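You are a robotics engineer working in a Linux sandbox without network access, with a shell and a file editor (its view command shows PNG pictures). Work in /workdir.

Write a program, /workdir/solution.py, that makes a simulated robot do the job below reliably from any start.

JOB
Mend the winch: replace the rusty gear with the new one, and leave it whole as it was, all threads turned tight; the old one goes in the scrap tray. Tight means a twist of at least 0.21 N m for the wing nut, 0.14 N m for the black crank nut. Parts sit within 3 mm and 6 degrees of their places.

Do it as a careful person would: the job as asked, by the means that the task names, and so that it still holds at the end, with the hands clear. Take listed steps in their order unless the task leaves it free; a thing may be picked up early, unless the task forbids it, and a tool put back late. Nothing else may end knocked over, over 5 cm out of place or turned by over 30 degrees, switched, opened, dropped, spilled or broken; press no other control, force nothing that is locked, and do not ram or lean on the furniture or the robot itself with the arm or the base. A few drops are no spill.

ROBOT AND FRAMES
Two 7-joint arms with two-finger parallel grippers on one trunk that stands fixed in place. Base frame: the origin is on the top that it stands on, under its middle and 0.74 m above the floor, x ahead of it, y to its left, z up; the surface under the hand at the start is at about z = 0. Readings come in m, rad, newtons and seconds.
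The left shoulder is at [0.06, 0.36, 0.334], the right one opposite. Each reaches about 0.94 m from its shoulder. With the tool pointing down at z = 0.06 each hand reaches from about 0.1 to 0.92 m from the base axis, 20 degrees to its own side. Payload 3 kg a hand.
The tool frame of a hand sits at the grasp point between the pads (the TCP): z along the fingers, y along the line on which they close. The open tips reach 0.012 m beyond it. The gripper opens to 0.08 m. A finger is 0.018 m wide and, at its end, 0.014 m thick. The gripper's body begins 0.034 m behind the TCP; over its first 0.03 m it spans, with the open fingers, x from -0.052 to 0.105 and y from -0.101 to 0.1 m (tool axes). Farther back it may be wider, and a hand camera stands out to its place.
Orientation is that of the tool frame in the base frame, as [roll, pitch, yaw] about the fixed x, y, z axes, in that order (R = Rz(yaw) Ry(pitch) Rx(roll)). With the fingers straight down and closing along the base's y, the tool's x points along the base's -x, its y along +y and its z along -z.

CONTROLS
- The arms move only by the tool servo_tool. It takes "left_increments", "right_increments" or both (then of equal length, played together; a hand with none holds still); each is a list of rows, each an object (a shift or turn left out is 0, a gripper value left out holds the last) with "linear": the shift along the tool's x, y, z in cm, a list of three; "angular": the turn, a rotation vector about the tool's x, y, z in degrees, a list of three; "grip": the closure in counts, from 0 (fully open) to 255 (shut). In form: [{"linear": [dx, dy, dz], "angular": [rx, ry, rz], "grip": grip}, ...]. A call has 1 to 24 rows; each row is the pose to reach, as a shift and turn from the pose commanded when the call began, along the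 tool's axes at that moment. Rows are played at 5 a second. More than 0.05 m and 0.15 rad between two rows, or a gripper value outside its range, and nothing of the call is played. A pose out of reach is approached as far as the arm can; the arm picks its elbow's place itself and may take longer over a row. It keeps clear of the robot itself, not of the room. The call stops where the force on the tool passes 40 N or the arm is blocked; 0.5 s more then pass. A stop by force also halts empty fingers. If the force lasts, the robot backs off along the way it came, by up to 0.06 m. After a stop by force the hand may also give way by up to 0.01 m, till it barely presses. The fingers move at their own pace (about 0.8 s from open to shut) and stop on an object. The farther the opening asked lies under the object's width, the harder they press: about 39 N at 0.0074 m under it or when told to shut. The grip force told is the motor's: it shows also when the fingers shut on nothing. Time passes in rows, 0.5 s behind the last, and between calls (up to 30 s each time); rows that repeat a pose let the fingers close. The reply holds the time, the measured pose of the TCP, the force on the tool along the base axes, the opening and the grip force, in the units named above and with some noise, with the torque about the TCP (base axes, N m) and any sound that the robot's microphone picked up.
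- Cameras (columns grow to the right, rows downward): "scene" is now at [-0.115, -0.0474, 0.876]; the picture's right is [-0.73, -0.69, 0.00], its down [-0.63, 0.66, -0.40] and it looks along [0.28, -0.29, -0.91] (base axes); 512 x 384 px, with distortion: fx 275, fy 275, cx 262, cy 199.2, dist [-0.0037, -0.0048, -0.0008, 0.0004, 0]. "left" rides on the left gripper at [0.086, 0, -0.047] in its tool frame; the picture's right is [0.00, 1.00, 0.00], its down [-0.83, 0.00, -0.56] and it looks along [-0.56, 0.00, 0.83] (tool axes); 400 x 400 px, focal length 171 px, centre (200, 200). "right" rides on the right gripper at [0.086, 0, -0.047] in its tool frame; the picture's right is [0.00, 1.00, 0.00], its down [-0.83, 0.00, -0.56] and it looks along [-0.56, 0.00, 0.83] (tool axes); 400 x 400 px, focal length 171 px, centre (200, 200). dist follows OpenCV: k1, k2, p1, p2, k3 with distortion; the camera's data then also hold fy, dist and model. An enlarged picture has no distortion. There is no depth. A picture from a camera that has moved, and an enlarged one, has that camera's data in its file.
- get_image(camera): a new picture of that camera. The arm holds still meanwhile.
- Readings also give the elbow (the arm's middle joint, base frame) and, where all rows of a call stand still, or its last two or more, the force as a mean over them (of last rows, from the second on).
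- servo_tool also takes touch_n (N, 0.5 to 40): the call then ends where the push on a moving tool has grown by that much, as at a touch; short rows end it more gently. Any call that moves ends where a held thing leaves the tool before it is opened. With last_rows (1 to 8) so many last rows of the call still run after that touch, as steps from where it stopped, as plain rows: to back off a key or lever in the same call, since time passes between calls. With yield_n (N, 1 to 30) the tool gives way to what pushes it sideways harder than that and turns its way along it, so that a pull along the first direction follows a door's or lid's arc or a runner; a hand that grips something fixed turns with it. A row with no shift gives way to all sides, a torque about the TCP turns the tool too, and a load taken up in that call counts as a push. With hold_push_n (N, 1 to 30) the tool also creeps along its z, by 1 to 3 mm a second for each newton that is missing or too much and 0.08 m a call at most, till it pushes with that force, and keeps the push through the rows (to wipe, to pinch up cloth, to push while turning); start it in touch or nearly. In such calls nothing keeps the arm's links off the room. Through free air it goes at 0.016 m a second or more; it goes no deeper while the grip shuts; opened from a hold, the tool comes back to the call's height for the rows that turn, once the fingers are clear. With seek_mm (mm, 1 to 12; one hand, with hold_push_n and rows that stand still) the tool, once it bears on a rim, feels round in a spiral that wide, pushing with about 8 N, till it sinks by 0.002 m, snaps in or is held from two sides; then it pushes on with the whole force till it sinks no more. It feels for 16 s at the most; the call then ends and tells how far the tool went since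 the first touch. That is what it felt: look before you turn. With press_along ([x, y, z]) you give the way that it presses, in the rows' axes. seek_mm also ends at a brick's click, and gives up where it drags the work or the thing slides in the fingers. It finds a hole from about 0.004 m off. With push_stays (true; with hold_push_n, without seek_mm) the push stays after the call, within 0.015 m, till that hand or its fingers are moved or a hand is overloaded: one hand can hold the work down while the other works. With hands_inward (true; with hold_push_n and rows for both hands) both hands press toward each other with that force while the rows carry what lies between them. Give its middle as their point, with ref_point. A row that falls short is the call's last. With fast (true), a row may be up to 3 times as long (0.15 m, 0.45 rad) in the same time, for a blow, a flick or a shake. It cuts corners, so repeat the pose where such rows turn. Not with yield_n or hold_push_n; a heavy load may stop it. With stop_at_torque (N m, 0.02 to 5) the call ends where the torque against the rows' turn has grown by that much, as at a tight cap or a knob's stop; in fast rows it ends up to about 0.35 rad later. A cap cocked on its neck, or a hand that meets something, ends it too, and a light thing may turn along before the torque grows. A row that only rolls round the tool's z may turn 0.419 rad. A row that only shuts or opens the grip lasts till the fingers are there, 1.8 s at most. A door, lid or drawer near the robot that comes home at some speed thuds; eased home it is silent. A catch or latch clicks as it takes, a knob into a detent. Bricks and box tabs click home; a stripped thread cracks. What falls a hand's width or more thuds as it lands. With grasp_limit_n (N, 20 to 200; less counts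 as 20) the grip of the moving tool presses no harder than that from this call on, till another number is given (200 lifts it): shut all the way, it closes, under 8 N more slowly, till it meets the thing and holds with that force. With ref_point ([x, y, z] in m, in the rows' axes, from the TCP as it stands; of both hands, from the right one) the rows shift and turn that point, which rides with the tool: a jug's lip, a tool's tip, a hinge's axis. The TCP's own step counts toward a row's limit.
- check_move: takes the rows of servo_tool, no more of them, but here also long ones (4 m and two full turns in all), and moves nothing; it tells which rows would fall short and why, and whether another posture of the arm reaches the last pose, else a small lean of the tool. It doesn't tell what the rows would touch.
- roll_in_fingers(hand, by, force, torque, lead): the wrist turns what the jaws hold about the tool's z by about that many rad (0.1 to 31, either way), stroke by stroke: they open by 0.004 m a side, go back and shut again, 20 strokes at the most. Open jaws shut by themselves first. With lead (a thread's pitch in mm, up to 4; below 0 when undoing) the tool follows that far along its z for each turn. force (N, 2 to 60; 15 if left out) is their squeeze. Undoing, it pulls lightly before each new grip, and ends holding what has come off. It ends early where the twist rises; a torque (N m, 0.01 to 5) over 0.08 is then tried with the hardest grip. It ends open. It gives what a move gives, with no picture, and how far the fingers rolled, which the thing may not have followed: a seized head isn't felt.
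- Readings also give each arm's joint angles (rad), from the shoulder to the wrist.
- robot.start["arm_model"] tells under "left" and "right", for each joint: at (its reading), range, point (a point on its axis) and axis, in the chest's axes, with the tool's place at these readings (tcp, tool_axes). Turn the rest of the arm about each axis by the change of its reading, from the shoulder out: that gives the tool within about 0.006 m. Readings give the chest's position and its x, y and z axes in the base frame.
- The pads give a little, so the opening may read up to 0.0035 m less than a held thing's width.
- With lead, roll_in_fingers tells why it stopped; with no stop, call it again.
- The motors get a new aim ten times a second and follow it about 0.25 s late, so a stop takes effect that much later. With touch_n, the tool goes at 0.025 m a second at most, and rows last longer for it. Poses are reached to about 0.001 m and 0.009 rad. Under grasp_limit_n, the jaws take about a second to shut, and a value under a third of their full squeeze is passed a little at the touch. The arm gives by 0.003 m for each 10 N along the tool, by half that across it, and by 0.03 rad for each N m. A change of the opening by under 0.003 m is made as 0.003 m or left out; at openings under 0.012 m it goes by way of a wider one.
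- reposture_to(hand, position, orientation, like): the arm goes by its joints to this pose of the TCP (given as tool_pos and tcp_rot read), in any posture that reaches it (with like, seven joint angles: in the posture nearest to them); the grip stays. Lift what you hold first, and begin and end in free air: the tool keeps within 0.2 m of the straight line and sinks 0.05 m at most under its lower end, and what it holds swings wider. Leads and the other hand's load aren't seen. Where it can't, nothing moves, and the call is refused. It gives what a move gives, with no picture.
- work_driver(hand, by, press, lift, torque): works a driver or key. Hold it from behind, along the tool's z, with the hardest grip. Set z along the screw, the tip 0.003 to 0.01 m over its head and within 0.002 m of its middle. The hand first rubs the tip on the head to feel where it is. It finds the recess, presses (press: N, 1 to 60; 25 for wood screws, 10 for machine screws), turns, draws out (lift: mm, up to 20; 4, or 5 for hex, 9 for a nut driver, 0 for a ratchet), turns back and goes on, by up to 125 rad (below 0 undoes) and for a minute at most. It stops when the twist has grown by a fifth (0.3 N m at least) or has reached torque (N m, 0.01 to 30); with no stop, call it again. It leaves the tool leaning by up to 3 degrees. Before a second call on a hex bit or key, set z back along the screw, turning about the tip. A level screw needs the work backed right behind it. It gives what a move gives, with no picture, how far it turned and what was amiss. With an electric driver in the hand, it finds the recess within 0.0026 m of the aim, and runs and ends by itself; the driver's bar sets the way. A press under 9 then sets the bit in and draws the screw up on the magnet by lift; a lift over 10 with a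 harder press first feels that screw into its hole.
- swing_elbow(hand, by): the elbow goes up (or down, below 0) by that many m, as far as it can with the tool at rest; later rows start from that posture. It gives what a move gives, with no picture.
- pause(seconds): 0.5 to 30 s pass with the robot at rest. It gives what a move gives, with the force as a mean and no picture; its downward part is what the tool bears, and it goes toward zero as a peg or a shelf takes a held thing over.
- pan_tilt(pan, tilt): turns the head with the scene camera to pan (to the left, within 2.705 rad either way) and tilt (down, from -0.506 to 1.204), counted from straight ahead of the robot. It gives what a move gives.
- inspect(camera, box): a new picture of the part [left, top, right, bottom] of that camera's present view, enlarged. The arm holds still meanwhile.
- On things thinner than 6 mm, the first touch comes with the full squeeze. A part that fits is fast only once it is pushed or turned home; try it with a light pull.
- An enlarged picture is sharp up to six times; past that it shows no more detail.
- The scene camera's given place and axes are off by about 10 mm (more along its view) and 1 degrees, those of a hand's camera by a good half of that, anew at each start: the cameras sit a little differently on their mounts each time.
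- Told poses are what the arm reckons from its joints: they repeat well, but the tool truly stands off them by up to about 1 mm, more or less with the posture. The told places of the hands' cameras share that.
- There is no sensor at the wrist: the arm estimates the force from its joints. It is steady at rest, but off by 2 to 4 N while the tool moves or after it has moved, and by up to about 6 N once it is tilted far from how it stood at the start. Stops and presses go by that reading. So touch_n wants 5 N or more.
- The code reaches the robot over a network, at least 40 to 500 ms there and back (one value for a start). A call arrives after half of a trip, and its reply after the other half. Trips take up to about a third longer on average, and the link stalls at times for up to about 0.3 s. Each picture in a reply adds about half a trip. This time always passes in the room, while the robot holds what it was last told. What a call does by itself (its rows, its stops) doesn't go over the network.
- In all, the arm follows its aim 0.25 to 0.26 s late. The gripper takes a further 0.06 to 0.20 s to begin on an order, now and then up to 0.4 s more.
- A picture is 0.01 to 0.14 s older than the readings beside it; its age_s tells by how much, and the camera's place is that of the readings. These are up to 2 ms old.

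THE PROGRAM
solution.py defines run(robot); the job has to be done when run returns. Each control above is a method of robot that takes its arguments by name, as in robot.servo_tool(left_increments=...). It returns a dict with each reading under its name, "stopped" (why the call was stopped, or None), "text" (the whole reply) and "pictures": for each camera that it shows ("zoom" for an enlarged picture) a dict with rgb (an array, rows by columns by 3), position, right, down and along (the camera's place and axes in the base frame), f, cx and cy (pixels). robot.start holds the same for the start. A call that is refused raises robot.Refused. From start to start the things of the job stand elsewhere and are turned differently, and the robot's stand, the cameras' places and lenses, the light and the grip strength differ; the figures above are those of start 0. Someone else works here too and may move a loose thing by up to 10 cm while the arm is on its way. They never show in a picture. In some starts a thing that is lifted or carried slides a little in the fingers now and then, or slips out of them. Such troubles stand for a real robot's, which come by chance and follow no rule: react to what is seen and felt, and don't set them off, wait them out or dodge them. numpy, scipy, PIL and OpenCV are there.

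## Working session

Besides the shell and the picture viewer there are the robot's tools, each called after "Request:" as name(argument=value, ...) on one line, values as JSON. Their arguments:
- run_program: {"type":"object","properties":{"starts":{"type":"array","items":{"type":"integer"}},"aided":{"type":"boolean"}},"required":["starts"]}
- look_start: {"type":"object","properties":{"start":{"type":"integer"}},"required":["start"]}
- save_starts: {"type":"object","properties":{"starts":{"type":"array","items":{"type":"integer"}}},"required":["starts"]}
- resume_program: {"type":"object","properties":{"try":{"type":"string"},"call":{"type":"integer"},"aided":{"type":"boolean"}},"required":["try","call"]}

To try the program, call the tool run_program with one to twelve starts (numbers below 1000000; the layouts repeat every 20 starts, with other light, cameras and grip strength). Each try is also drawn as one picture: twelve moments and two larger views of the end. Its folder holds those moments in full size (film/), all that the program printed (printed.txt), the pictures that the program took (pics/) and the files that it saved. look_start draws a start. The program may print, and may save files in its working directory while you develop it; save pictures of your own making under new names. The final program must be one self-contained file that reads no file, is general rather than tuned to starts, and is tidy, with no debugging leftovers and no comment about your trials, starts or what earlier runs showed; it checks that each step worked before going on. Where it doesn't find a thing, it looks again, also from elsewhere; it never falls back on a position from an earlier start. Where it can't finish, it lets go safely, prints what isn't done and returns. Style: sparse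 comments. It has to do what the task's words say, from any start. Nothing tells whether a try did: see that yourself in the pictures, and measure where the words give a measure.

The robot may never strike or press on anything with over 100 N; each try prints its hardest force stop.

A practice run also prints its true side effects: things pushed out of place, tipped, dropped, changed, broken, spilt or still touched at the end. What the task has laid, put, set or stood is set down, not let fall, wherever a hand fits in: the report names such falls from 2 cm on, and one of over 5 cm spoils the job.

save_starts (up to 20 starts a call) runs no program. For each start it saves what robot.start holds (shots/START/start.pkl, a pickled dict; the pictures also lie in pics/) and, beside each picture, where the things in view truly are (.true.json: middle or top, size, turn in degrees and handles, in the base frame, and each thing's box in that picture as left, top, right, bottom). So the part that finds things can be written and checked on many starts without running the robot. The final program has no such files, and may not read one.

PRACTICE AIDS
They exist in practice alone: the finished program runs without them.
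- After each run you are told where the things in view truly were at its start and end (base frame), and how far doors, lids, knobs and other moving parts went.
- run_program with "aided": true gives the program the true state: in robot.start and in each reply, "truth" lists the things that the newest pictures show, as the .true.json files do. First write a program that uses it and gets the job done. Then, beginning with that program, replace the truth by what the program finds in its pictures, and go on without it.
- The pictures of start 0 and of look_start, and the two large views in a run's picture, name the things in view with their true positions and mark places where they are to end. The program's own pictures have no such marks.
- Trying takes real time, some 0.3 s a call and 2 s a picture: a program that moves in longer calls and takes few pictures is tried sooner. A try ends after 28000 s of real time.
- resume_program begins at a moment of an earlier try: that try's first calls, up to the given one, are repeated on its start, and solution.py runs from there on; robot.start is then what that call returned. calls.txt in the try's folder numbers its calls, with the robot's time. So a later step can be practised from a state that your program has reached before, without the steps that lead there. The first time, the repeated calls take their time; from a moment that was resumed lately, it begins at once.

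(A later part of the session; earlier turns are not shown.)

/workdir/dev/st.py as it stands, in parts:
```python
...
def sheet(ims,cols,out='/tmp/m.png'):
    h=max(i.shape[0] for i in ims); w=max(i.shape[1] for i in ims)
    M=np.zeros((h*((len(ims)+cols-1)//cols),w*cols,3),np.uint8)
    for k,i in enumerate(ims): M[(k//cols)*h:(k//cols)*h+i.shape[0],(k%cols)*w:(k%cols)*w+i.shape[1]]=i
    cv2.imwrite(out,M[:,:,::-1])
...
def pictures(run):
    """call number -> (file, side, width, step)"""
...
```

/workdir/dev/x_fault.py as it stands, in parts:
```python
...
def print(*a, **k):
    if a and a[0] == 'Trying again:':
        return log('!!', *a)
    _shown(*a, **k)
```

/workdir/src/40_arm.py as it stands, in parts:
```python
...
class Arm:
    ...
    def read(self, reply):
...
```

```bash
cd /workdir && cat src/40_arm.py; cat dev/x_fault.py dev/resume.py /tmp/x_stop.py /tmp/x_late.py /tmp/x_l1.py /tmp/ed.py
```

```text
FLIP = pose(R=np.diag([-1.0, 1.0, -1.0]))
HIGH = 0.33  # the fingers pass over everything on the bench
WRIST = 2.0  # how far the wrist is turned from its middle, rad
# Points on the hand's underside in the tool's axes: its bar, the pieces before and behind that, the camera and the wrist.
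BODY = np.array([[x, y, z] for xs, half, z in ((np.linspace(-0.022, 0.022, 5), 0.1, -0.031), ((-0.033, 0.033), 0.1, -0.075),
                                               ((-0.053, -0.038), 0.04, -0.042), ((0.05,), 0.025, -0.065), ((0.07, 0.088, 0.106), 0.025, -0.048))
                 for x in xs for y in np.linspace(-half, half, round(half / 0.00625) + 1)]
                + [*0.065 * circle(12) - 0.13 * Z, *0.075 * circle(12) - 0.2 * Z, *0.075 * circle(12) - 0.28 * Z])


class Setback(Exception):
    """A step went wrong in a way that a new look and try may mend."""


class Stuck(Exception):
    """The job can't go on."""


def hand(p, yaw):
    return level(p, yaw) @ FLIP


def leaning(yaw, tilt, shallow):
    """The hand leaning on the origin, its tips as low as if it stood upright; if shallow, they don't reach past the origin as far."""
    sine = math.sin(tilt)
    return hand(0 * Z, yaw) @ pose([-0.012 * sine * abs(sine) * shallow, 0, 0.012 * (1 - math.cos(tilt)) - 0.009 * abs(sine)], turn(tilt * Y))


def hand_yaw(T):
    return np.arctan2(-T[..., 1, 0] - T[..., 0, 1], T[..., 1, 1] - T[..., 0, 0])


def fingertips(width):
    return np.array([[x, side * (width / 2 + y), z] for x in (-0.009, 0.009) for side in (-1, 1)
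                     for y, z in ((0, 0.012), (0.014, 0.012), (0.025, -0.018))])


class Arm:
    def __init__(self, robot, side):
        self.robot, self.side = robot, side
        self.sign = 1 if side == 'right' else -1
        self.shoulder = np.array(robot.start['arm_model'][side]['point'][0]) * [1, 1, 0]
        self.read(robot.start)
        self.goal = self.at
        picture = robot.start['pictures'][side]
        self.mount = Mount(inverse(self.at) @ camera_pose(picture))
        self.lens = picture['f'], picture['cx']
        self.home = self.station(0.34, -0.15)
        self.held, self.held_width = None, 0.0  # the part in the fingers
        self.bumps = 0

    def read(self, reply):
        def get(name):
            return np.array(reply['%s_%s' % (self.side, name)], float)

        self.at = pose(get('tool_pos'), Rotation.from_euler('xyz', get('tcp_rot')).as_matrix())
        self.force, self.twist = get('ft_force'), get('wrist_torque')[2]
        self.width, self.joints = float(get('width')), get('joint angles')
        return reply

    def radius(self, p):
        return np.linalg.norm((p - self.shoulder)[..., :2], axis=-1)

    def bearing(self, p):
        return np.arctan2(p[..., 1] - self.shoulder[1], p[..., 0] - self.shoulder[0])

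    def inward(self, T):
        return self.sign * self.bearing(T[:3, 3])

    def around(self, radius, bearing, z):
        return self.shoulder + [radius * math.cos(bearing), radius * math.sin(bearing), z]

    def middle(self, p):
        """The yaw at which the wrist is in the middle of its range."""
        return self.bearing(p) + self.sign * PI / 4

    def wrist(self, T):
        return wrap(hand_yaw(T) - self.middle(T[..., :3, 3]))

    def over(self, p, wrist=0.0):
        return hand(p, self.middle(p) + wrist)

    def station(self, radius, inward):
        return self.over(self.around(radius, self.sign * inward, HIGH))

    def crowding(self, p):
        """How far (m) places lie outside the zone in which this hand works with ease."""
        other = np.linalg.norm((p - self.shoulder * [1, -1, 0])[..., :2], axis=-1)
        gaps = 0.31 - self.radius(p), self.radius(p) - 0.74, 0.265 - other, 0.2 - np.linalg.norm(p[..., :2], axis=-1)
        return np.maximum(gaps, 0).sum(0)

    def strain(self, T):
        """How hard poses are for the arm. A leaning hand bends the wrist, and rolls it if it leans aside."""
        p, way = T[..., :3, 3], T[..., :3, 2]
        out = unit((p - self.shoulder) * [1, 1, 0])
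        bend = 1.85 * (self.radius(p) - 0.33) + 3 * (p[..., 2] - 0.03) - 1.6 * (way * out).sum(-1)
        aside = np.cross(out, way)[..., 2]
        wrist = abs(self.wrist(T) + 0.7 * np.arctan2(aside, np.maximum(bend, 0.2)))
        rim = (T[..., :2, :] @ np.array([[0, 0.1, -0.04, 1], [0, -0.1, -0.04, 1], [0.1, 0, -0.05, 1]]).T).swapaxes(-1, -2)
        column = np.linalg.norm(np.stack([rim[..., 0], abs(rim[..., 1])], -1) - abs(self.shoulder[:2]), axis=-1).min(-1)
        excess = np.maximum([0.2 * (wrist - WRIST), 0.15 * (0.6 * abs(aside) - bend - 0.2), 3 * (0.115 - column)], 0)
        return self.crowding(p - 0.2 * way) + excess.sum(0)

    def rows(self, poses, widths=None):
        rows, last = [], np.zeros(3)
        for k, T in enumerate(poses):
            step = inverse(self.goal) @ T
            vector = turn_vector(step[:3, :3])
            if norm(last) > 2 and vector @ last < 0:
                vector = vector - 2 * PI * unit(vector)
            last = vector
            rows.append({'linear': (step[:3, 3] * 100).tolist(), 'angular': np.degrees(vector).tolist()})
            if widths and widths.get(k) is not None:
                rows[-1]['grip'] = int(round(np.clip(255 * (1 - widths[k] / 0.08), 0, 255)))
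        return {self.side + '_increments': rows}

    def reaches(self, poses):
        return 'fall short' not in self.robot.check_move(**self.rows(poses))['text']

    def play(self, poses, widths=None, **options):
        """One call of up to 24 poses; widths maps a row to the opening asked there. Tells why it stopped."""
        start = self.goal
        stopped = self.read(self.robot.servo_tool(**self.rows(poses, widths), **options))['stopped']
        self.goal = self.at if stopped else poses[-1]
        if stopped and "row's line" in stopped:
            way = unit(poses[-1][:3, 3] - start[:3, 3])
            self.goal = moved(poses[-1], way * (way @ (self.at[:3, 3] - poses[-1][:3, 3])))
        if self.held and self.width < 0.4 * self.held_width:
            part, self.held = self.held, None
            part.pose, part.lost = self.at @ part.in_hand, True
            raise Setback('the %s slipped out of the fingers' % part.name)
        return stopped

    def line(self, start, end, count=40):
        """Poses on a straight way that keeps off the shoulder and never winds the wrist past its stops."""
        a, b = start[:3, 3], end[:3, 3]
        wrists = [self.wrist(T) for T in (start, end)]
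        leans = [turn_vector(hand(0 * Z, hand_yaw(T))[:3, :3].T @ T[:3, :3]) for T in (start, end)]
        length, poses = norm((b - a)[:2]), []
        for t in np.linspace(0, 1, count + 1):
            p = a + t * (b - a)
            nearest = min(self.radius(a) + t * length / 2, self.radius(b) + (1 - t) * length / 2, 0.32)
            p = self.around(max(self.radius(p), nearest), self.bearing(p), p[2])
            poses.append(self.over(p, wrists[0] + t * (wrists[1] - wrists[0])) @ pose(R=turn(leans[0] + t * (leans[1] - leans[0]))))
        return np.array(poses)

    def follow(self, poses, step=0.03, swing=0.13, width=None, **options):
        """Plays a way, cut into rows of that length; tells why it stopped."""
        poses = [self.goal] + list(poses)
        moves = [(b[:3, 3] - a[:3, 3], turn_vector(b[:3, :3] @ a[:3, :3].T)) for a, b in zip(poses, poses[1:])]
        cost = np.cumsum([0] + [max(norm(shift) / step, norm(vector) / swing, 1e-6) for shift, vector in moves])
        count, rows = math.ceil(cost[-1]), []
        for place in np.interp(np.arange(1, count + 1) / count * cost[-1], cost, range(len(cost))):
            k = min(int(place), len(moves) - 1)
            shift, vector = ((place - k) * part for part in moves[k])
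            rows.append(pose(poses[k][:3, 3] + shift, turn(vector) @ poses[k][:3, :3]))
        for k in range(0, count, 24):
            stopped = self.play(rows[k:k + 24], {0: width}, **options)
            if stopped:
                return stopped
        return None

    def miss(self, target):
        off = inverse(target) @ self.at
        return max(norm(off[:3, 3]), 0.08 * norm(turn_vector(off[:3, :3])))

    def resting(self):
        return self.miss(self.home) < 0.02

    def run_through(self, poses, within=0.003, **options):
        """A way through free air that has to arrive; else the hand goes back."""
        start = self.goal
        if self.follow(poses, **options):
            self.bumps += 1
            raise (Setback if self.bumps < 5 else Stuck)('the %s arm met something on its way' % self.side)
        for _ in range(2):
            if within < self.miss(poses[-1]) < 0.03:
                self.goal = self.at
                self.follow(poses[-1:])
        if self.miss(poses[-1]) > max(within, 0.003):
            self.goal = self.at
            self.follow([start, *poses[:np.argmin([self.miss(T) for T in poses])]][::-1])
            self.goal = self.at
            raise Setback('the %s arm fell short' % self.side)

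    def move(self, target, within=0.003, **options):
        self.run_through(self.line(self.goal, target), within, **options)

    def rise(self, z):
        if self.goal[2, 3] < z - 0.01:
            self.straighten()
        if self.goal[2, 3] < z - 0.001:
            self.run_through([moved(self.goal, (z - self.goal[2, 3]) * Z)], 0.01)

    def retreat(self, z):
        """Goes up as far toward that height as the arm can, and sets the hand upright there."""
        self.straighten()
        p = np.r_[self.goal[:2, 3], z]
        self.follow([pose(p, self.goal[:3, :3])])
        self.goal = self.at
        self.move(self.over(p, self.wrist(self.at)), 0.01)

    def lower(self, target, force=6):
        """Goes slowly down until the push grows by force; tells how far over the target it ended."""
        self.goal = moved(self.goal, (self.at - self.goal)[2, 3] * Z)
        if not self.follow([moved(target, max((self.goal - target)[2, 3] - 0.003, 0) * Z), target], 0.0035, touch_n=force):
            self.goal = moved(target, (self.at - target)[:3, 3] * [1, 1, 0])  # a slow descent shows the aim's drift
        return (self.at - target)[2, 3]

    def pull(self, height, force):
        """Goes slowly up; tells whether nothing held the hand back."""
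        target = moved(self.goal, height * Z)
        return not self.follow([target], 0.005, touch_n=force) and self.force[2] > -force

    def jaws(self, width):
        self.play([self.goal], {0: width})

    def grips(self, width):
        """Tells whether the shut fingers have something of up to that width between them."""
        self.held_width = self.width
        return 0.001 < self.width < width + 0.0035

    def let_go(self, gap):
        part, self.held = self.held, None
        if part:
            part.pose = self.at @ part.in_hand
        self.jaws(self.width + gap)

    def rest(self):
        self.read(self.robot.pause(seconds=0.5))

    def swing(self, by):
        self.read(self.robot.swing_elbow(hand=self.side, by=by))

    def straighten(self):
        """Brings an elbow that has drifted sideways back up; a shoulder at its stop is eased off it first."""
        if abs(math.sin(self.joints[1]) * math.sin(self.joints[2])) > 0.18 and not self.twisted():
            if abs(self.joints[0]) > 2.8:
                self.follow([moved(self.goal, 0.004 * unit((self.goal[:3, 3] - self.shoulder) * [1, 1, 0]))])
            self.swing(0.2)

    def twisted(self):
        """Tells whether the shoulder has wound half round, which swings the elbow wide on the way outward."""
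        return abs(self.joints[2]) > 1.7

    def look(self, points=None, margin=0.01):
        """A picture from the hand, enlarged round the points."""
        self.rest()
        if points is None:
            return View(self.robot.get_image(camera=self.side)['pictures'][self.side], self.mount, self.width, self.at[:3, 3])
        f, half = self.lens
        c = apply(inverse(self.at @ self.mount.true()), points)
        depth = np.maximum(c[:, 2:], 0.03)
        uv, pad = f * c[:, :2] / depth + half, f * margin / depth
        low, high = (uv - pad).min(0).clip(0, 2 * half), (uv + pad).max(0).clip(0, 2 * half)
        size = int(np.clip((high - low).max(), half / 3, 2 * half))
        corner = ((low + high - size) / 2).clip(0, 2 * half - size).astype(int)
        reply = self.robot.inspect(camera=self.side, box=corner.tolist() + (corner + size).tolist())
        return View(reply['pictures']['zoom'], self.mount, self.width, self.at[:3, 3])


# ---- development only: lets go of a carried part now and then, to exercise the recovery ----
_play = Arm.play


class _Fault:
    rng = None
    steps = set()


def _faulty_play(self, poses, widths=None, **options):
    if _Fault.rng is None:
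        _Fault.rng = np.random.default_rng(int(self.robot.start['pictures']['left']['rgb'].sum()))
        _Fault.steps = set(_Fault.rng.choice(np.arange(4, 16), 4, replace=False).tolist())
    part = self.held
    way = poses[-1][:3, 3] - self.goal[:3, 3]
    if (part and not isinstance(part, Winch) and _Log.step in _Fault.steps and len(poses) > 2 and norm(way) > 0.015
            and not ('touch_n' in options and way[2] < 0) and _Fault.rng.random() < 0.4):
        _Fault.steps.discard(_Log.step)
        k = int(_Fault.rng.integers(0, len(poses) - 1))
        log('FAULT', part.name, 'at', _pp(poses[k] @ part.in_hand))
        self.held = None
        _play(self, poses[:k + 3], {k: self.width + 0.006}, **options)
        self.held = part
        return _play(self, [self.goal], {0: 0.0}) or _play(self, [self.goal] * 3)
    return _play(self, poses, widths, **options)


Arm.play = _faulty_play
_shown = print


def print(*a, **k):
    if a and a[0] == 'Trying again:':
        return log('!!', *a)
    _shown(*a, **k)
"""resume.py run step [extras...]: builds a solution that goes on from that step; prints the call to resume at."""
import sys, re, subprocess
run, step = sys.argv[1], int(sys.argv[2])
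call = int(re.search(r'== step %d .*after call (\d+)' % step, open('/workdir/runs/%s/log.txt' % run).read())[1])
open('/tmp/resume_tail.py', 'w').write('\nRESUME = (%r, %d, %d)\n' % (open('/workdir/runs/%s/job%02d.bin' % (run, step), 'rb').read(), step, call))
subprocess.run(['/workdir/dev/build.sh', 'dev/log.py', '/tmp/resume_tail.py'] + sys.argv[3:])
print('resume', run, 'call', call)

_steps = Job.steps
Job.steps = lambda self: _steps(self)[:RESUME[1]]

_ri = _resumed_init


def _resumed_init(self, robot):
    _ri(self, robot)
    for arm in self.arms:
        arm.rest()
        arm.goal = arm.at
    LATE(self)


def LATE(job):
    job.wings[0].lost = True
    job.recover()
def sub(p, old, new, count=1):
    s=open(p).read()
    assert s.count(old)>=1, (p, old)
    open(p,'w').write(s.replace(old,new,count))
def between(p, a, b, new):
    s=open(p).read(); i=s.index(a); j=s.index(b,i)
    open(p,'w').write(s[:i]+new+s[j:])
```

```bash
cd /workdir && ls runs | tail -30; cat dev/show.sh dev/ctx.sh dev/st.py; cat src/10_geometry.py | sed -n 1,175p | grep -nE '^def |^class |    def ' 
```

```text
049_start237
049_start238
049_start239
050_start228
051_start238
052_start228
053_start238
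054_start228
055_start238
056_start238
057_start238
058_start238
059_start238
060_start239
061_start239
062_start239
063_start240
063_start241
063_start242
063_start243
063_start245
063_start246
063_start247
063_start249
063_start250
063_start252
063_start254
063_start255
064_start243
065_start243
#!/bin/bash
# show.sh run first-step [last-step]: condensed log
awk -v a="$2" -v b="${3:-$2}" '/^== step/{s=$3} s>=a&&s<=b' /workdir/runs/$1/log.txt | sed -e 's/servo_tool //; s/ lean / l/; s/ yaw / y/; s/  */ /g; s/ q3 [-0-9.]*//; s/ (right hand)//; s/ (left hand)//' | cut -c1-${W:-170}
#!/bin/bash
# ctx.sh run pattern nth before after
n=$(grep -nE "$2" /workdir/runs/$1/log.txt | sed -n "${3:-1}p" | cut -d: -f1)
sed -n "$((n-${4:-8})),$((n+${5:-3}))p" /workdir/runs/$1/log.txt | grep -v "${X:-^        T}" | sed -e 's/servo_tool //; s/ lean / l/; s/ yaw / y/; s/  */ /g; s/ (right hand)//; s/ (left hand)//; s/ ey [-0-9.]*//; s/ tq [-0-9.]*//; s/ q7 [-0-9.]*//; s/the force on the tool passed its//; s/(the readings are.*//' | cut -c1-${W:-190}
import glob,json,sys,os,pickle,zlib,io
for _f in sorted(glob.glob('/workdir/src/*.py')):
    exec(compile(open(_f).read(),_f,'exec'),globals())
np.set_printoptions(precision=4,suppress=True,linewidth=200)
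class _U(pickle.Unpickler):
    def persistent_load(self,n): return globals()[n]
def state(run,n):
    self=_U(io.BytesIO(zlib.decompress(open('/workdir/runs/%s/job%02d.bin'%(run,n),'rb').read()))).load()
    self.tray.__dict__.update({k: v for k, v in Thing('scrap tray', {'red': tray_shape()}, PI).__dict__.items() if k not in ('pose', 'lost')})
    self.winch.__dict__.update({k: v for k, v in Winch([]).__dict__.items() if k in ('pieces', 'colour', 'mark', 'frame')})
    for a, b in zip([self.old, self.new] + self.stack, [gear('rusty gear', 'rust'), gear('new gear', 'gold'), cover_plate(), wing_nut(-STUD), wing_nut(STUD), crank(), black_nut()]):
        a.__dict__.update({k: v for k, v in b.__dict__.items() if k not in ('pose', 'lost', 'seat', 'in_hand', 'undone')})
    self.winch.rebuild()
    return self
def loadpic(f):
    f=f.replace('.png','').replace('.json','')
    if not f.startswith('/'): f='/workdir/runs/'+f
    p=json.load(open(f+'.json')); p={k:(np.array(v) if isinstance(v,list) else v) for k,v in p.items()}
    p['rgb']=cv2.imread(f+'.png')[:,:,::-1].copy(); p['name']=f
    return p
def sheet(ims,cols,out='/tmp/m.png'):
    h=max(i.shape[0] for i in ims); w=max(i.shape[1] for i in ims)
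    M=np.zeros((h*((len(ims)+cols-1)//cols),w*cols,3),np.uint8)
    for k,i in enumerate(ims): M[(k//cols)*h:(k//cols)*h+i.shape[0],(k%cols)*w:(k%cols)*w+i.shape[1]]=i
    cv2.imwrite(out,M[:,:,::-1])
def draw(v,items,sc=2,col=(0,255,0)):
    im=cv2.resize(v.rgb,None,fx=sc,fy=sc,interpolation=cv2.INTER_CUBIC)
    im=(255*(im/255.)**0.7).astype(np.uint8)
    for k,(s,T) in enumerate(items):
        _,uv,n=v.visible(s,T,[o for j,o in enumerate(items) if j!=k])
        for u in uv: cv2.circle(im,(int((u[0]*sc-.5)*16),int((u[1]*sc-.5)*16)),16,col,-1,cv2.LINE_AA,4)
    return im
def pp(T): return '[%.1f %.1f %.1f] yaw %.1f lean %.1f' % (*(T[:3, 3] * 1000), math.degrees(heading(T)), math.degrees(lean(T)))
import re
def pictures(run):
    """call number -> (file, side, width, step)"""
    files=sorted((f for f in glob.glob('/workdir/runs/%s/pics/*.png'%run) if not os.path.basename(f).startswith('000')),key=lambda f:int(os.path.basename(f).split('_')[0]))
    out={}; at={}; w={'left':.08,'right':.08}; step=0; calls=[]
    for l in open('/workdir/runs/%s/log.txt'%run):
        if l.startswith('== step'): step=int(l.split()[2])
        m=re.match(r'  #(\d+) (\w+) (\w+)=(\w+)',l)
        if not m: continue
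        if m[2]=='servo_tool':
            x=re.search(r' w ([-\d.]+)',l)
            if x: w[m[3].strip('_')]=float(x[1])/1000
            x=re.search(r' t\d+ \[(.*?)\]',l)
            if x: at[m[3].strip('_')]=np.array(x[1].split(),float)/1000
        if m[2] in('inspect','get_image'): calls.append((int(m[1]),m[4],w.get(m[4]),step,at.get(m[4])))
    for f,c in zip(files[len(files)-len(calls):],calls): out[c[0]]=(f,)+c[1:]
    return out
def last_state(run):
    return state(run,int(sorted(glob.glob('/workdir/runs/%s/job*.bin'%run))[-1][-6:-4]))
def getview(run,call,job=None):
    f,side,w,step,at=pictures(run)[call]; job=job or last_state(run)
    return View(loadpic(f),[a for a in job.arms if a.side==side][0].mount,w,at)
Shape.roughness=0.00025
def rectify(v,T,a,b,px=0.0001,grid=0.005):
    xs=np.arange(a[0],a[1],px); ys=np.arange(b[0],b[1],px)
    P=np.stack(np.broadcast_arrays(xs[None],ys[:,None],0*xs[None]),-1)
    im=sample(v.rgb,v.project(apply(T,P))); im=(255*(im/255.)**0.6).astype(np.uint8); o=im.copy()
    for k in range(-100,100):
        x=int((k*grid-a[0])/px); y=int((k*grid-b[0])/px)
        cv2.line(o,(x,0),(x,len(ys)),(0,255,0) if k else (255,0,0),1); cv2.line(o,(0,y),(len(xs),y),(0,255,0) if k else (255,0,0),1)
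    im=cv2.addWeighted(im,0.75,o,0.25,0)
    for k in range(-100,100,2):
        x=int((k*grid-a[0])/px); y=int((k*grid-b[0])/px)
        cv2.putText(im,'%g'%round(k*grid*1000),(x,12),0,0.4,(255,255,0)); cv2.putText(im,'%g'%round(k*grid*1000),(0,y),0,0.4,(255,255,0))
    return im
def fieldmap(f,marks=(),box=(-.05,.75,-.5,.5),sc=4):
    im=cv2.applyColorMap(((f+.005)/.15*255).clip(0,255).astype(np.uint8),cv2.COLORMAP_TURBO)[:,:,::-1]
    im=cv2.resize(im,None,fx=sc,fy=sc,interpolation=cv2.INTER_NEAREST)
    def px(p): return int(((p[1]+1)/.005+.5)*sc),int(((p[0]+.15)/.005+.5)*sc)
    for p in marks: cv2.circle(im,px(p),2,(255,255,255),-1)
    (a,b),(c,d)=px((box[0],box[2])),px((box[1],box[3]))
    return im[b:d,a:c][::-1,::-1].copy()
15:def wrap(a, period=2 * PI):
19:def norm(v):
23:def unit(v):
27:def turn(vector):
31:def turn_vector(R):
35:def pose(p=(0, 0, 0), R=None):
43:def level(p, yaw=0.0):
47:def inverse(T):
51:def apply(T, points):
55:def moved(T, shift):
59:def heading(T):
63:def lean(T):
67:def centre(points):
71:def circle(count):
76:class Shape:
79:    def __init__(self, spacing=0.002, roughness=0.00025):
85:    def edge(self, points, tangent, first, second):
91:    def rounded(self):
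95:    def line(self, a, b, first, second):
100:    def ring(self, x, y, radius, z, face=Z, outer=False):
104:    def outline(self, corners, z, face=Z):
110:    def prism(self, corners, low, high, edges='top foot sides'):
125:    def box(self, x0, x1, y0, y1, low, high, edges='top foot sides'):
128:    def cylinder(self, x, y, radius, low, high, edges='top foot sides'):
137:    def add(self, other, T=np.eye(4)):
145:    def corners(self):
148:    def hides(self, points, eye):
159:    def seen_from(self, eye):
```

```bash
cd /workdir && grep -E '^== step|FAULT|^!! Try|Stopped' runs/063_start252/log.txt | cut -c1-150 | tail -22; grep -E '^== step|FAULT|^!! Try|Stopped' runs/063_start249/log.txt | cut -c1-150 | tail -12
```

```text
== step 1 survey after call 0
== step 2 make_room after call 33
== step 3 outer after call 33
== step 4 take_off black nut after call 45
== step 5 take_off crank after call 94
== step 6 take_off wing nut after call 112
== step 7 take_off wing nut after call 197
== step 8 take_off cover plate after call 265
== step 9 scrap after call 287
== step 10 put_on new gear after call 310
== step 11 put_on cover plate after call 333
FAULT cover plate at [310.7 32.7 133.0] yaw -76.0 lean 0.0
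!! Trying again: the cover plate slipped out of the fingers
!! Trying again: the fingers came down on something beside the cover plate
!! Trying again: the fingers came down on something beside the cover plate
!! Trying again: the fingers came down on something beside the cover plate
!! Trying again: the fingers missed the cover plate
!! Trying again: the fingers missed the cover plate
!! Trying again: the fingers came down on something beside the cover plate
!! Trying again: the fingers missed the cover plate
!! Stopped: too many setbacks. Not done: fit the cover plate, fit the wing nut, fit the wing nut, fit the crank, fit the black nut, put the winch back
== step 8 take_off cover plate after call 254
== step 9 scrap after call 278
FAULT rusty gear at [349.1 -60.0 13.4] yaw -119.6 lean 0.0
!! Trying again: the rusty gear slipped out of the fingers
== step 10 put_on new gear after call 355
== step 11 put_on cover plate after call 378
== step 12 screw_on wing nut after call 408
FAULT wing nut at [288.6 225.4 49.3] yaw 110.4 lean 0.0
!! Trying again: the wing nut slipped out of the fingers
!! Trying again: the wing nut is not where it was
!! Trying again: the wing nut slipped out of the fingers
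!! Stopped: the wing nut is lost. Not done: fit the wing nut, fit the wing nut, fit the crank, fit the black nut, put the winch back, clear the hands.
```

```bash
cd /workdir && ls runs/063_start252; W=150 dev/show.sh 063_start252 11 | grep -n -A42 'FAULT' | cut -c1-170 | sed -n 1,46p
```

```text
calls.txt
film
film.png
job01.bin
job02.bin
job03.bin
job04.bin
job05.bin
job06.bin
job07.bin
job08.bin
job09.bin
job10.bin
job11.bin
log.txt
pics
printed.txt
solution.py
24:FAULT cover plate at [310.7 32.7 133.0] y-76.0 l0.0
25- #350 right=3 t742 [255.1 49.3 149.1] y104.0 l0.2 f[-2. -2. -0.] tq 0.14 w 57.8 q7 -0.62 q2 0.07 ey -0.28 | heard: thud
26- #351 right=1 t744 [255.4 49.3 149.0] y104.0 l0.3 f[-2. -2. -0.] tq 0.14 w 0.0 q7 -0.62 q2 0.07 ey -0.28
27- SLID? winch cover plate [ -1.6 -58.4 133.6] tilt 0 vs 0.0
28-!! Trying again: the cover plate slipped out of the fingers
29- > recover
30- > find cover plate
31- #352 right=3 t746 [260.0 19.6 200.1] y107.3 l0.1 f[-2. -1. -1.] tq 0.18 w 0.0 q7 -0.90 q2 -0.17 ey -0.31
32- > on_seat right cover plate
33- #354 inspect camer=right box=[125, 43, 324, 242]
34- T winch cover plate [0.319, 0.036, 0.006] y-76.0 t0 z0.0
35- match n792 [237.7 14.1 -0.0] y-76.0 l0.0 q 0.79 (0.7s)
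36- > trace_fitted cover plate
37- match n1074 [237.7 14.2 53.0] y-76.1 l0.0 q 0.26 (0.2s)
38- match n1074 [237.6 14.1 70.2] y-75.8 l0.1 q 0.27 (1.8s)
39- > guesses right cover plate 0.1200
40- #356 inspect camer=right box=[38, 0, 351, 313]
41- #358 inspect camer=right box=[65, 19, 331, 285]
42- match n1074 [263.4 19.0 9.0] y103.9 l0.0 q 0.42 (1.2s)
43- match n1074 [264.6 18.8 58.0] y-79.5 l0.0 q 0.26 (1.3s)
44- match n1074 [262.1 16.3 31.8] y103.6 l15.3 q 0.51 (1.2s)
45- match n1074 [299.9 -8.5 80.8] y97.7 l14.8 q 0.28 (1.1s)
46- match n1074 [307.3 31.1 31.7] y-78.5 l15.6 q 0.35 (0.9s)
47- match n1074 [262.9 16.6 80.7] y102.6 l16.9 q 0.26 (0.8s)
48- match n1074 [263.3 18.0 20.6] y-62.7 l177.9 q 0.55 (0.8s)
49- match n1074 [257.9 19.1 69.6] y36.9 l176.7 q 0.35 (1.0s)
50- match n1074 [311.5 32.9 35.6] y-92.6 l164.7 q 0.35 (1.8s)
51- match n1074 [301.3 -6.8 84.6] y-80.3 l164.7 q 0.29 (1.3s)
52- match n1074 [261.8 17.2 35.6] y117.2 l164.8 q 0.46 (0.9s)
53- match n1074 [301.3 -6.3 84.6] y96.4 l164.4 q 0.34 (0.9s)
54- #360 inspect camer=right box=[63, 0, 372, 309]
55- match n1074 [265.4 9.5 9.0] y104.3 l0.0 q 0.27 (1.4s)
56- match n1074 [273.2 -11.1 58.0] y103.3 l0.0 q 0.29 (1.6s)
57- match n1074 [266.3 -1.1 31.8] y104.0 l14.4 q 0.33 (1.0s)
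58- match n1074 [302.3 -6.4 80.8] y97.2 l16.2 q 0.28 (1.2s)
59- match n1074 [268.5 -11.4 31.8] y-77.1 l14.9 q 0.28 (2.1s)
60- match n1074 [302.0 -10.5 80.8] y-80.0 l14.8 q 0.31 (1.3s)
61- match n1074 [267.7 -0.8 20.6] y-96.1 l179.3 q 0.36 (1.7s)
62- match n1074 [273.4 -18.7 69.6] y-42.4 l177.9 q 0.37 (2.0s)
63- match n1074 [266.9 -3.5 35.6] y-83.7 l166.6 q 0.32 (1.2s)
64- match n1074 [308.4 -4.7 84.6] y-70.8 l164.1 q 0.26 (0.9s)
65- match n1074 [269.0 -11.6 35.6] y-71.7 l164.8 q 0.36 (1.2s)
66- match n1074 [270.5 -12.6 84.6] y107.0 l165.5 q 0.37 (1.0s)
```

```bash
cd /workdir && cat > /tmp/a.py <<'E'
exec(open('/workdir/dev/st.py').read())
P=pictures('063_start252')
ks=[k for k in P if P[k][3]==11]
print(ks)
sheet([cv2.imread(P[k][0])[:,:,::-1] for k in ks[1:10]],3)
E
python3 /tmp/a.py
```

```text
[338, 342, 349, 354, 356, 358, 360, 362, 365, 367, 369, 373, 377, 387, 391, 400, 404, 413, 417, 427, 431, 441, 445, 454, 458]
```

View /tmp/m.png

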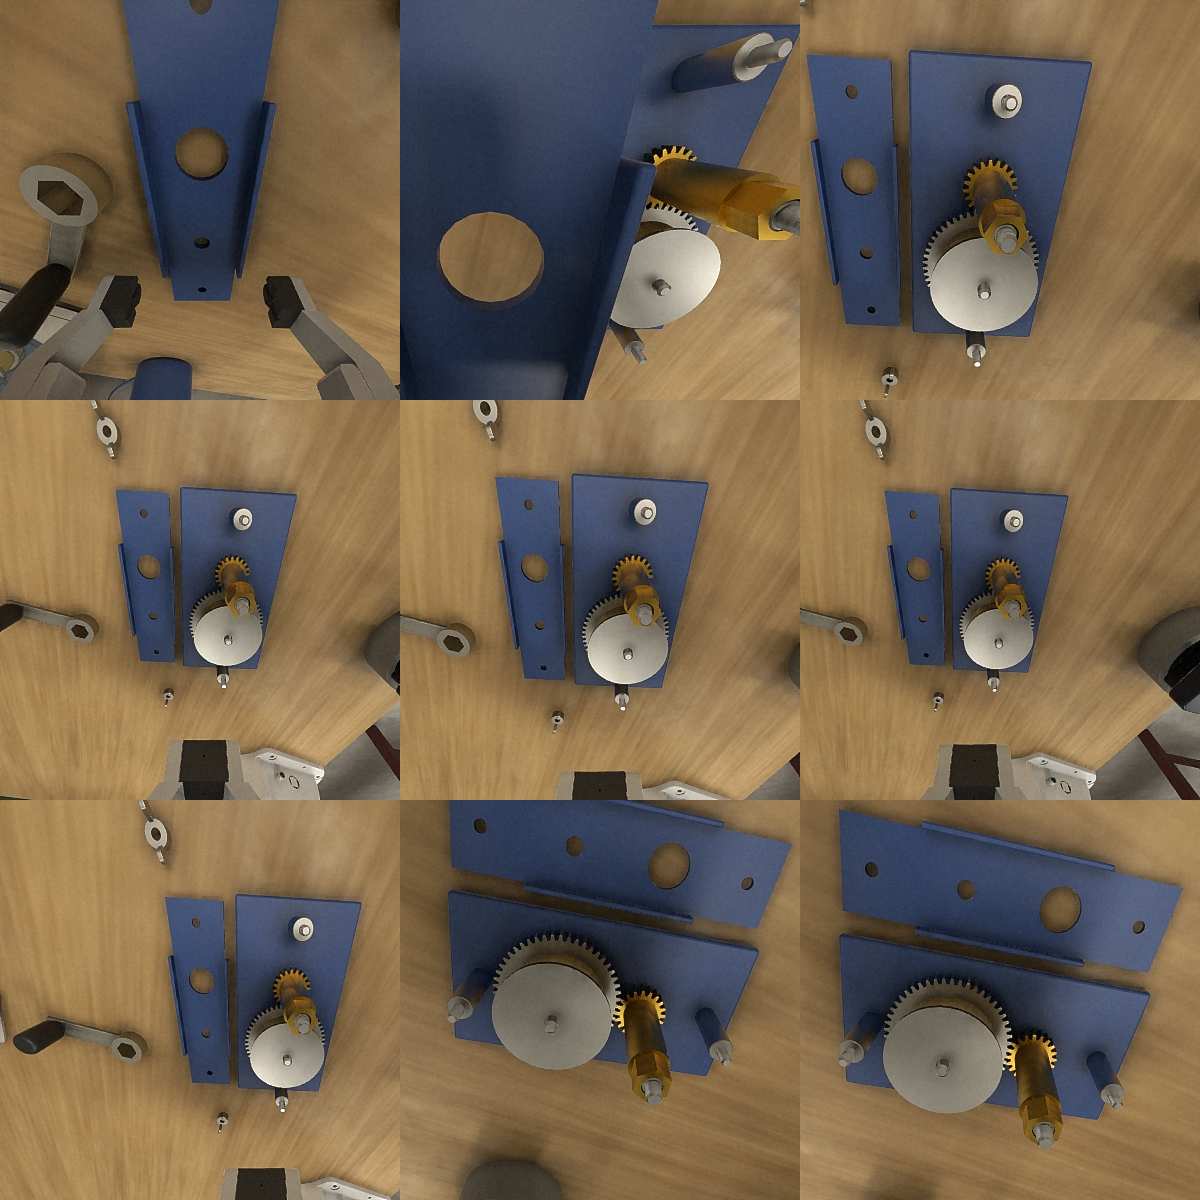

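```bash
cd /workdir && cat /tmp/slips.py | head -30; python3 /tmp/slips.py | cut -c1-170 | tail -50
```

```text
import glob,re,os
n=0
for r in sorted(glob.glob('/workdir/runs/0[2-9]*')):
    if not os.path.exists(r+'/log.txt'): continue
    L=open(r+'/log.txt').read().split('\n')
    if not any(l.startswith('== step 1 ') for l in L): continue
    n+=1
    step=0; last=''
    for i,l in enumerate(L):
        if l.startswith('== step'): step=l.split()[2]
        if l.startswith('   > '): last=l.split()[1]
        m=re.search(r'Trying again: the (.*) slipped',l)
        if m:
            key={'crank':'winch crank','black nut':'black crank nut','cover plate':'winch cover plate'}.get(m[1],m[1])
            t=[x for x in L[i:i+60] if x.strip().startswith('T '+key)]
            z=re.search(r'\[([-\d. ]+)\]',[x for x in L[:i] if 'servo_tool' in x][-1])[1]
            print(os.path.basename(r),step,m[1],last,z,'->',t[0].strip()[len(key)+3:][:80] if t else '', '|', 'OK' if any('is mended' in x for x in L) else 'stop')
print(n)
026_start116 12 wing nut align 394.4 163.8 71.8 ->  | stop
034_start158 2 winch grasp 254.1 -57.9 58.5 -> frame [0.268, 0.046, 0.055] y26.0 t0 z0.0 | stop
035_start164 7 wing nut set_down 266.3 195.9 51.6 ->  | stop
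035_start164 8 cover plate set_down 253.1 -24.9 120.7 ->  | stop
040_start202 6 wing nut set_down 428.7 -542.5 51.9 -> [0.341, -0.22, 0.067] y-81.0 t0 z0.058 & [0.45, -0.548, 0.007] y-91.0 t90 z-0.00 | OK
040_start203 10 new gear set_down 347.9 52.6 119.4 -> [0.341, 0.011, 0.012] y-32.0 t94 z-0.008 | stop
040_start207 10 new gear align 260.4 7.1 117.5 -> [0.208, -0.047, 0.044] y-123.0 t0 z0.0 | OK
040_start216 5 crank trace_held 348.6 240.7 30.9 ->  | OK
049_start221 10 new gear set_down 350.4 -332.8 131.3 ->  | OK
049_start233 5 crank lift 218.9 54.2 138.0 -> [0.273, 0.148, 0.019] y-30.0 t91 z-0.006 | stop
049_start238 9 rusty gear set_down 298.2 75.1 148.2 -> [0.368, -0.445, 0.327] y-99.0 t0 z0.283 | stop
063_start240 9 rusty gear lift 248.3 -118.1 126.3 -> [0.249, -0.117, 0.056] y-137.0 t0 z0.012 | OK
063_start241 5 crank set_down 252.3 -111.8 113.1 -> [0.339, -0.162, 0.013] y115.0 t90 z-0.005 | OK
063_start241 8 cover plate set_down 261.5 -47.1 126.6 -> [0.281, -0.091, 0.024] y-61.0 t13 z0.0 | OK
063_start241 14 crank lift 441.9 55.6 34.7 -> [0.418, 0.075, 0.013] y154.0 t90 z-0.005 | OK
063_start242 7 wing nut set_down 300.5 -144.2 57.4 -> [0.359, -0.142, 0.007] y-74.0 t90 z-0.005 & [0.45, -0.6, 0.01] y-180.0 t0 z0.0 | OK
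063_start242 8 cover plate lift 349.8 -264.2 93.4 -> [0.354, -0.294, 0.06] y-81.0 t0 z0.054 | OK
063_start242 11 cover plate align 394.5 -164.6 84.8 -> [0.365, -0.131, 0.02] y-67.0 t2 z0.011 | OK
063_start242 15 black nut lift 271.2 -119.2 28.9 -> [0.271, -0.12, 0.008] y-121.0 t0 z0.0 | OK
063_start243 6 wing nut set_down 385.9 110.9 108.0 -> [0.241, 0.187, 0.067] y-23.0 t0 z0.058 & [0.381, 0.129, 0.073] y10.0 t0 z0.064 | stop
063_start245 6 wing nut lift 331.2 120.1 107.3 -> [0.343, 0.271, 0.067] y-94.0 t0 z0.058 & [0.331, 0.12, 0.073] y15.0 t0 z0.064 | stop
063_start246 5 crank lift 279.6 -154.4 131.4 -> [0.314, -0.17, 0.11] y-115.0 t5 z0.081 | OK
063_start246 12 wing nut align 307.9 41.8 57.8 -> [0.299, 0.094, 0.01] y-74.0 t0 z0.0 & [0.45, 0.08, 0.01] y-90.0 t0 z0.0 | OK
063_start246 13 wing nut align 376.3 56.0 89.1 -> [0.326, -0.06, 0.067] y-50.0 t0 z0.058 & [0.403, 0.114, 0.01] y-78.0 t0 z0.0 | OK
063_start247 8 cover plate set_down 360.7 -80.0 68.6 -> [0.355, -0.081, 0.041] y-89.0 t0 z0.035 | OK
063_start247 10 new gear set_down 185.9 -164.0 124.2 -> [0.182, -0.226, 0.044] y-125.0 t0 z0.0 | OK
063_start247 12 wing nut lift 190.2 60.7 42.4 -> [0.189, 0.06, 0.01] y-30.0 t0 z0.0 & [0.17, 0.12, 0.01] y-30.0 t0 z0.0 | OK
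063_start249 9 rusty gear lift 348.6 -58.9 105.8 -> [0.206, -0.152, 0.097] y-124.0 t0 z0.054 | stop
063_start249 12 wing nut align 287.2 217.3 92.8 -> [0.265, 0.232, 0.007] y-108.0 t123 z-0.005 | stop
063_start249 12 wing nut trace_held 364.3 -86.0 15.8 -> [0.384, -0.07, 0.012] y40.0 t47 z-0.008 | stop
063_start250 4 black nut lift 366.4 39.6 145.9 -> [0.367, 0.04, 0.115] y-20.0 t0 z0.107 | OK
063_start250 7 wing nut set_down 268.9 151.0 51.8 -> [0.27, 0.168, 0.007] y26.0 t90 z-0.005 & [0.17, 0.119, 0.01] y-60.0 t0 z0.0 | OK
063_start250 8 cover plate set_down 353.9 -125.7 47.0 -> [0.347, -0.122, 0.022] y-87.0 t0 z0.016 | OK
063_start250 12 wing nut lift 430.5 -280.5 34.2 -> [0.432, -0.283, 0.007] y-3.0 t90 z-0.005 & [0.17, 0.119, 0.01] y-60.0 t0 z0.0 | OK
063_start252 11 cover plate align 255.4 49.3 149.0 -> [0.319, 0.036, 0.006] y-76.0 t0 z0.0 | stop
063_start254 10 new gear align 307.0 26.6 244.1 -> [0.281, 0.032, 0.044] y-66.0 t0 z0.0 | OK
063_start254 11 cover plate lift 394.4 -365.2 34.2 -> [0.419, 0.192, 0.171] y-85.0 t5 z0.156 | OK
063_start254 13 wing nut lift 189.0 61.7 41.6 -> [0.312, 0.259, 0.067] y-12.0 t0 z0.058 & [0.189, 0.062, 0.01] y-151.0 t0 z0.0 | OK
063_start254 14 crank align 422.5 -73.1 177.8 -> [0.424, -0.115, 0.013] y134.0 t90 z-0.005 | OK
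063_start254 14 crank set_down 482.2 -206.5 51.5 ->  | OK
063_start254 15 black nut lift 169.9 119.8 33.9 -> [0.167, 0.118, 0.008] y-148.0 t0 z0.0 | OK
063_start255 9 rusty gear lift 250.6 -150.2 152.0 -> [0.251, -0.15, 0.056] y-85.0 t0 z0.012 | OK
063_start255 13 wing nut align 278.9 -19.9 97.9 ->  | OK
93
```

```bash
cd /workdir && cat dev/log.py | head -150
```

```text
# ---- development tail: logging and checkpoints ----
import pickle as _pickle, os as _os, traceback as _tb, time as _time
np.set_printoptions(precision=2, suppress=True, linewidth=220)
RESUME = None


class _Log:
    f = None
    calls = 0
    truth = {}
    pic = 0


def log(*a):
    if _Log.f is None:
        _Log.f = open('log.txt', 'w')
    print(*a, file=_Log.f, flush=True)


_print = print


def print(*a, **k):
    if 'file' not in k:
        log('!!', *a)
    _print(*a, **k)


def _pp(T):
    return '[%.1f %.1f %.1f] yaw %.1f lean %.1f' % (*(T[:3, 3] * 1000), math.degrees(heading(T)), math.degrees(lean(T)))


class _Proxy:
    def __init__(self, robot):
        self._r, self.start, self.Refused = robot, robot.start, robot.Refused

    def __getattr__(self, name):
        def call(**kw):
            r = getattr(self._r, name)(**kw)
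            _Log.calls += 1
            side = 'left' if 'left_increments' in kw or kw.get('hand') == 'left' or kw.get('camera') == 'left' else 'right' if name != 'pause' else _Log.side
            _Log.side = side
            opts = {k: (len(v) if k.endswith('increments') else round(v, 3) if isinstance(v, float) else v) for k, v in kw.items()}
            if name == 'pause' and not _Log.every:
                _Log.reply = r
                return r
            s = '  #%d %s %s' % (_Log.calls, name, ' '.join('%s=%s' % (k[:5], v) for k, v in opts.items()))
            if name == 'check_move':
                s += ' ' + r['text'][:160]
            elif side + '_tool_pos' in r and name not in ('inspect', 'get_image'):
                T = pose(r[side + '_tool_pos'], Rotation.from_euler('xyz', r[side + '_tcp_rot']).as_matrix())
                q = r[side + '_joint angles']
                s += ' t%.0f %s f%s tq %.2f w %.1f q3 %.2f q7 %.2f q2 %.2f ey %.2f' % (r['clock'], _pp(T @ FLIP), np.array(r[side + '_ft_force']).round(0), r[side + '_wrist_torque'][2], r[side + '_width'] * 1000, q[2], q[6], q[1], r[side + '_elbow'][1])
                if r['stopped']:
                    s += ' STOP ' + r['stopped'].replace('the force on the tool changed by as much as was asked', 'touch').replace("the commanded pose now lies on the row's line, as far along as the tool got", 'line').replace('stopped in ', '')[:150]
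                s += ''.join(' | ' + l for l in r['text'].split('\n') if not l.startswith(('left', 'right', 'chest', 'head', 'clock', 'stopped', 'truth', 'stops so far')) and l.strip())[:200]
            log(s)
            job = _Log.job
            for arm in job.arms if job and name == 'servo_tool' else ():
                if arm.held and arm.side == side:
                    want = T @ arm.held.in_hand
                    c = arm.held.shape.corners()
                    mid = apply(want, (c.min(0) + c.max(0)) / 2)
                    ts = [t for t in r.get('truth', []) if 'centre' in t and arm.held.name.split()[0] in t['name'] and arm.held.name.split()[-1] == t['name'].split()[-1]]
                    if ts:
                        t = min(ts, key=lambda t: norm(np.array(t['centre']) - mid))
                        d = T[:3, :3].T @ (np.array(t['centre']) - mid) * 1000
                        if norm(d) > 2.5 or abs(t['tilt'] - math.degrees(lean(want))) > 2:
                            log('        SLID?', t['name'], d.round(1), 'tilt', t['tilt'], 'vs %.1f' % math.degrees(lean(want)))
            seen = {}
            for t in r.get('truth', []):
                if 'centre' in t and any(k in t['name'] for k in ('winch', 'gear', 'nut', 'tray')):
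                    seen.setdefault(t['name'], []).append(t)
            for n, ts in seen.items():
                now = ' & '.join('%s y%s t%s z%s' % (t['centre'], t['yaw'], t['tilt'], t['foot_top_z'][0]) for t in ts)
                if now != _Log.truth.get(n) and (name != 'servo_tool' or r['stopped'] or _Log.every):
                    _Log.truth[n] = now
                    log('        T', n, now)
            return r
        return call


_Log.every, _Log.side, _Log.job = False, 'right', None
_match = match


def match(views, shape, poses, *a, **k):
    t = _time.time()
    T, q = _match(views, shape, poses, *a, **k)
    log('     match n%d %s q %.2f (%.1fs)' % (len(shape.edges), _pp(T), q, _time.time() - t))
    return T, q


_support = support


def support(views, shape, T, others=()):
    q = _support(views, shape, T, others)
    if __import__('sys')._getframe(1).f_code.co_name == 'trace_held':
        log('     nominal q %.2f' % q, _pp(T))
    return q


_reconcile = reconcile


def reconcile(views, shape, poses):
    T = _reconcile(views, shape, poses)
    log('     reconciled', _pp(T), ['%.2f/%.2f' % (_support([v], shape, T), _support([v], v.fingers, v.tool)) for v in views])
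    return T


def _trace(cls, name):
    inner = getattr(cls, name)

    def outer(self, *a, **k):
        log('   >', name, *[x.name if isinstance(x, Thing) else x.side if isinstance(x, Arm) else '%.4f' % x if isinstance(x, float) else '' for x in a])
        before = name == 'trace_held' and a[0].held.in_hand
        r = inner(self, *a, **k)
        if name == 'trace_held':
            h = inverse(a[0].held.in_hand) @ FLIP
            d = a[0].held.in_hand @ inverse(before)
            log('     hold', _pp(h), 'slid %s' % r, 'change', d[:3, 3] * 1000, np.degrees(turn_vector(d[:3, :3])), 'world', _pp(a[0].at @ a[0].held.in_hand))
        if name == 'twist':
            log('     twist %.2f at %.0f' % (r, math.degrees(a[0].undone)))
        if name == 'calibrate':
            log('     mount', self.arm.mount.error * 1000, _pp(self.winch.pose))
        if name == 'second_look':
            log('     second %.2f' % r[0], _pp(r[1]))
        if name in ('choose', 'plan_slide'):
            log('     plan', r and (r[0].side, _pp(r[1] @ FLIP), _pp(r[2])))
        return r
    setattr(cls, name, outer)


for _n in 'choose plan_slide grasp lift set_down trace_held trace_fitted align slide_winch park find recover push_home calibrate twist start_thread on_seat guesses second_look start_over give_up'.split():
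    if hasattr(Job, _n):
        _trace(Job, _n)
_do = Job.do


def _state(job):
    import copy
    robot = job.robot
    job.robot = job.arms[0].robot = job.arms[1].robot = None
    mod = __import__('sys').modules
    try:
        return _dump(job)
```

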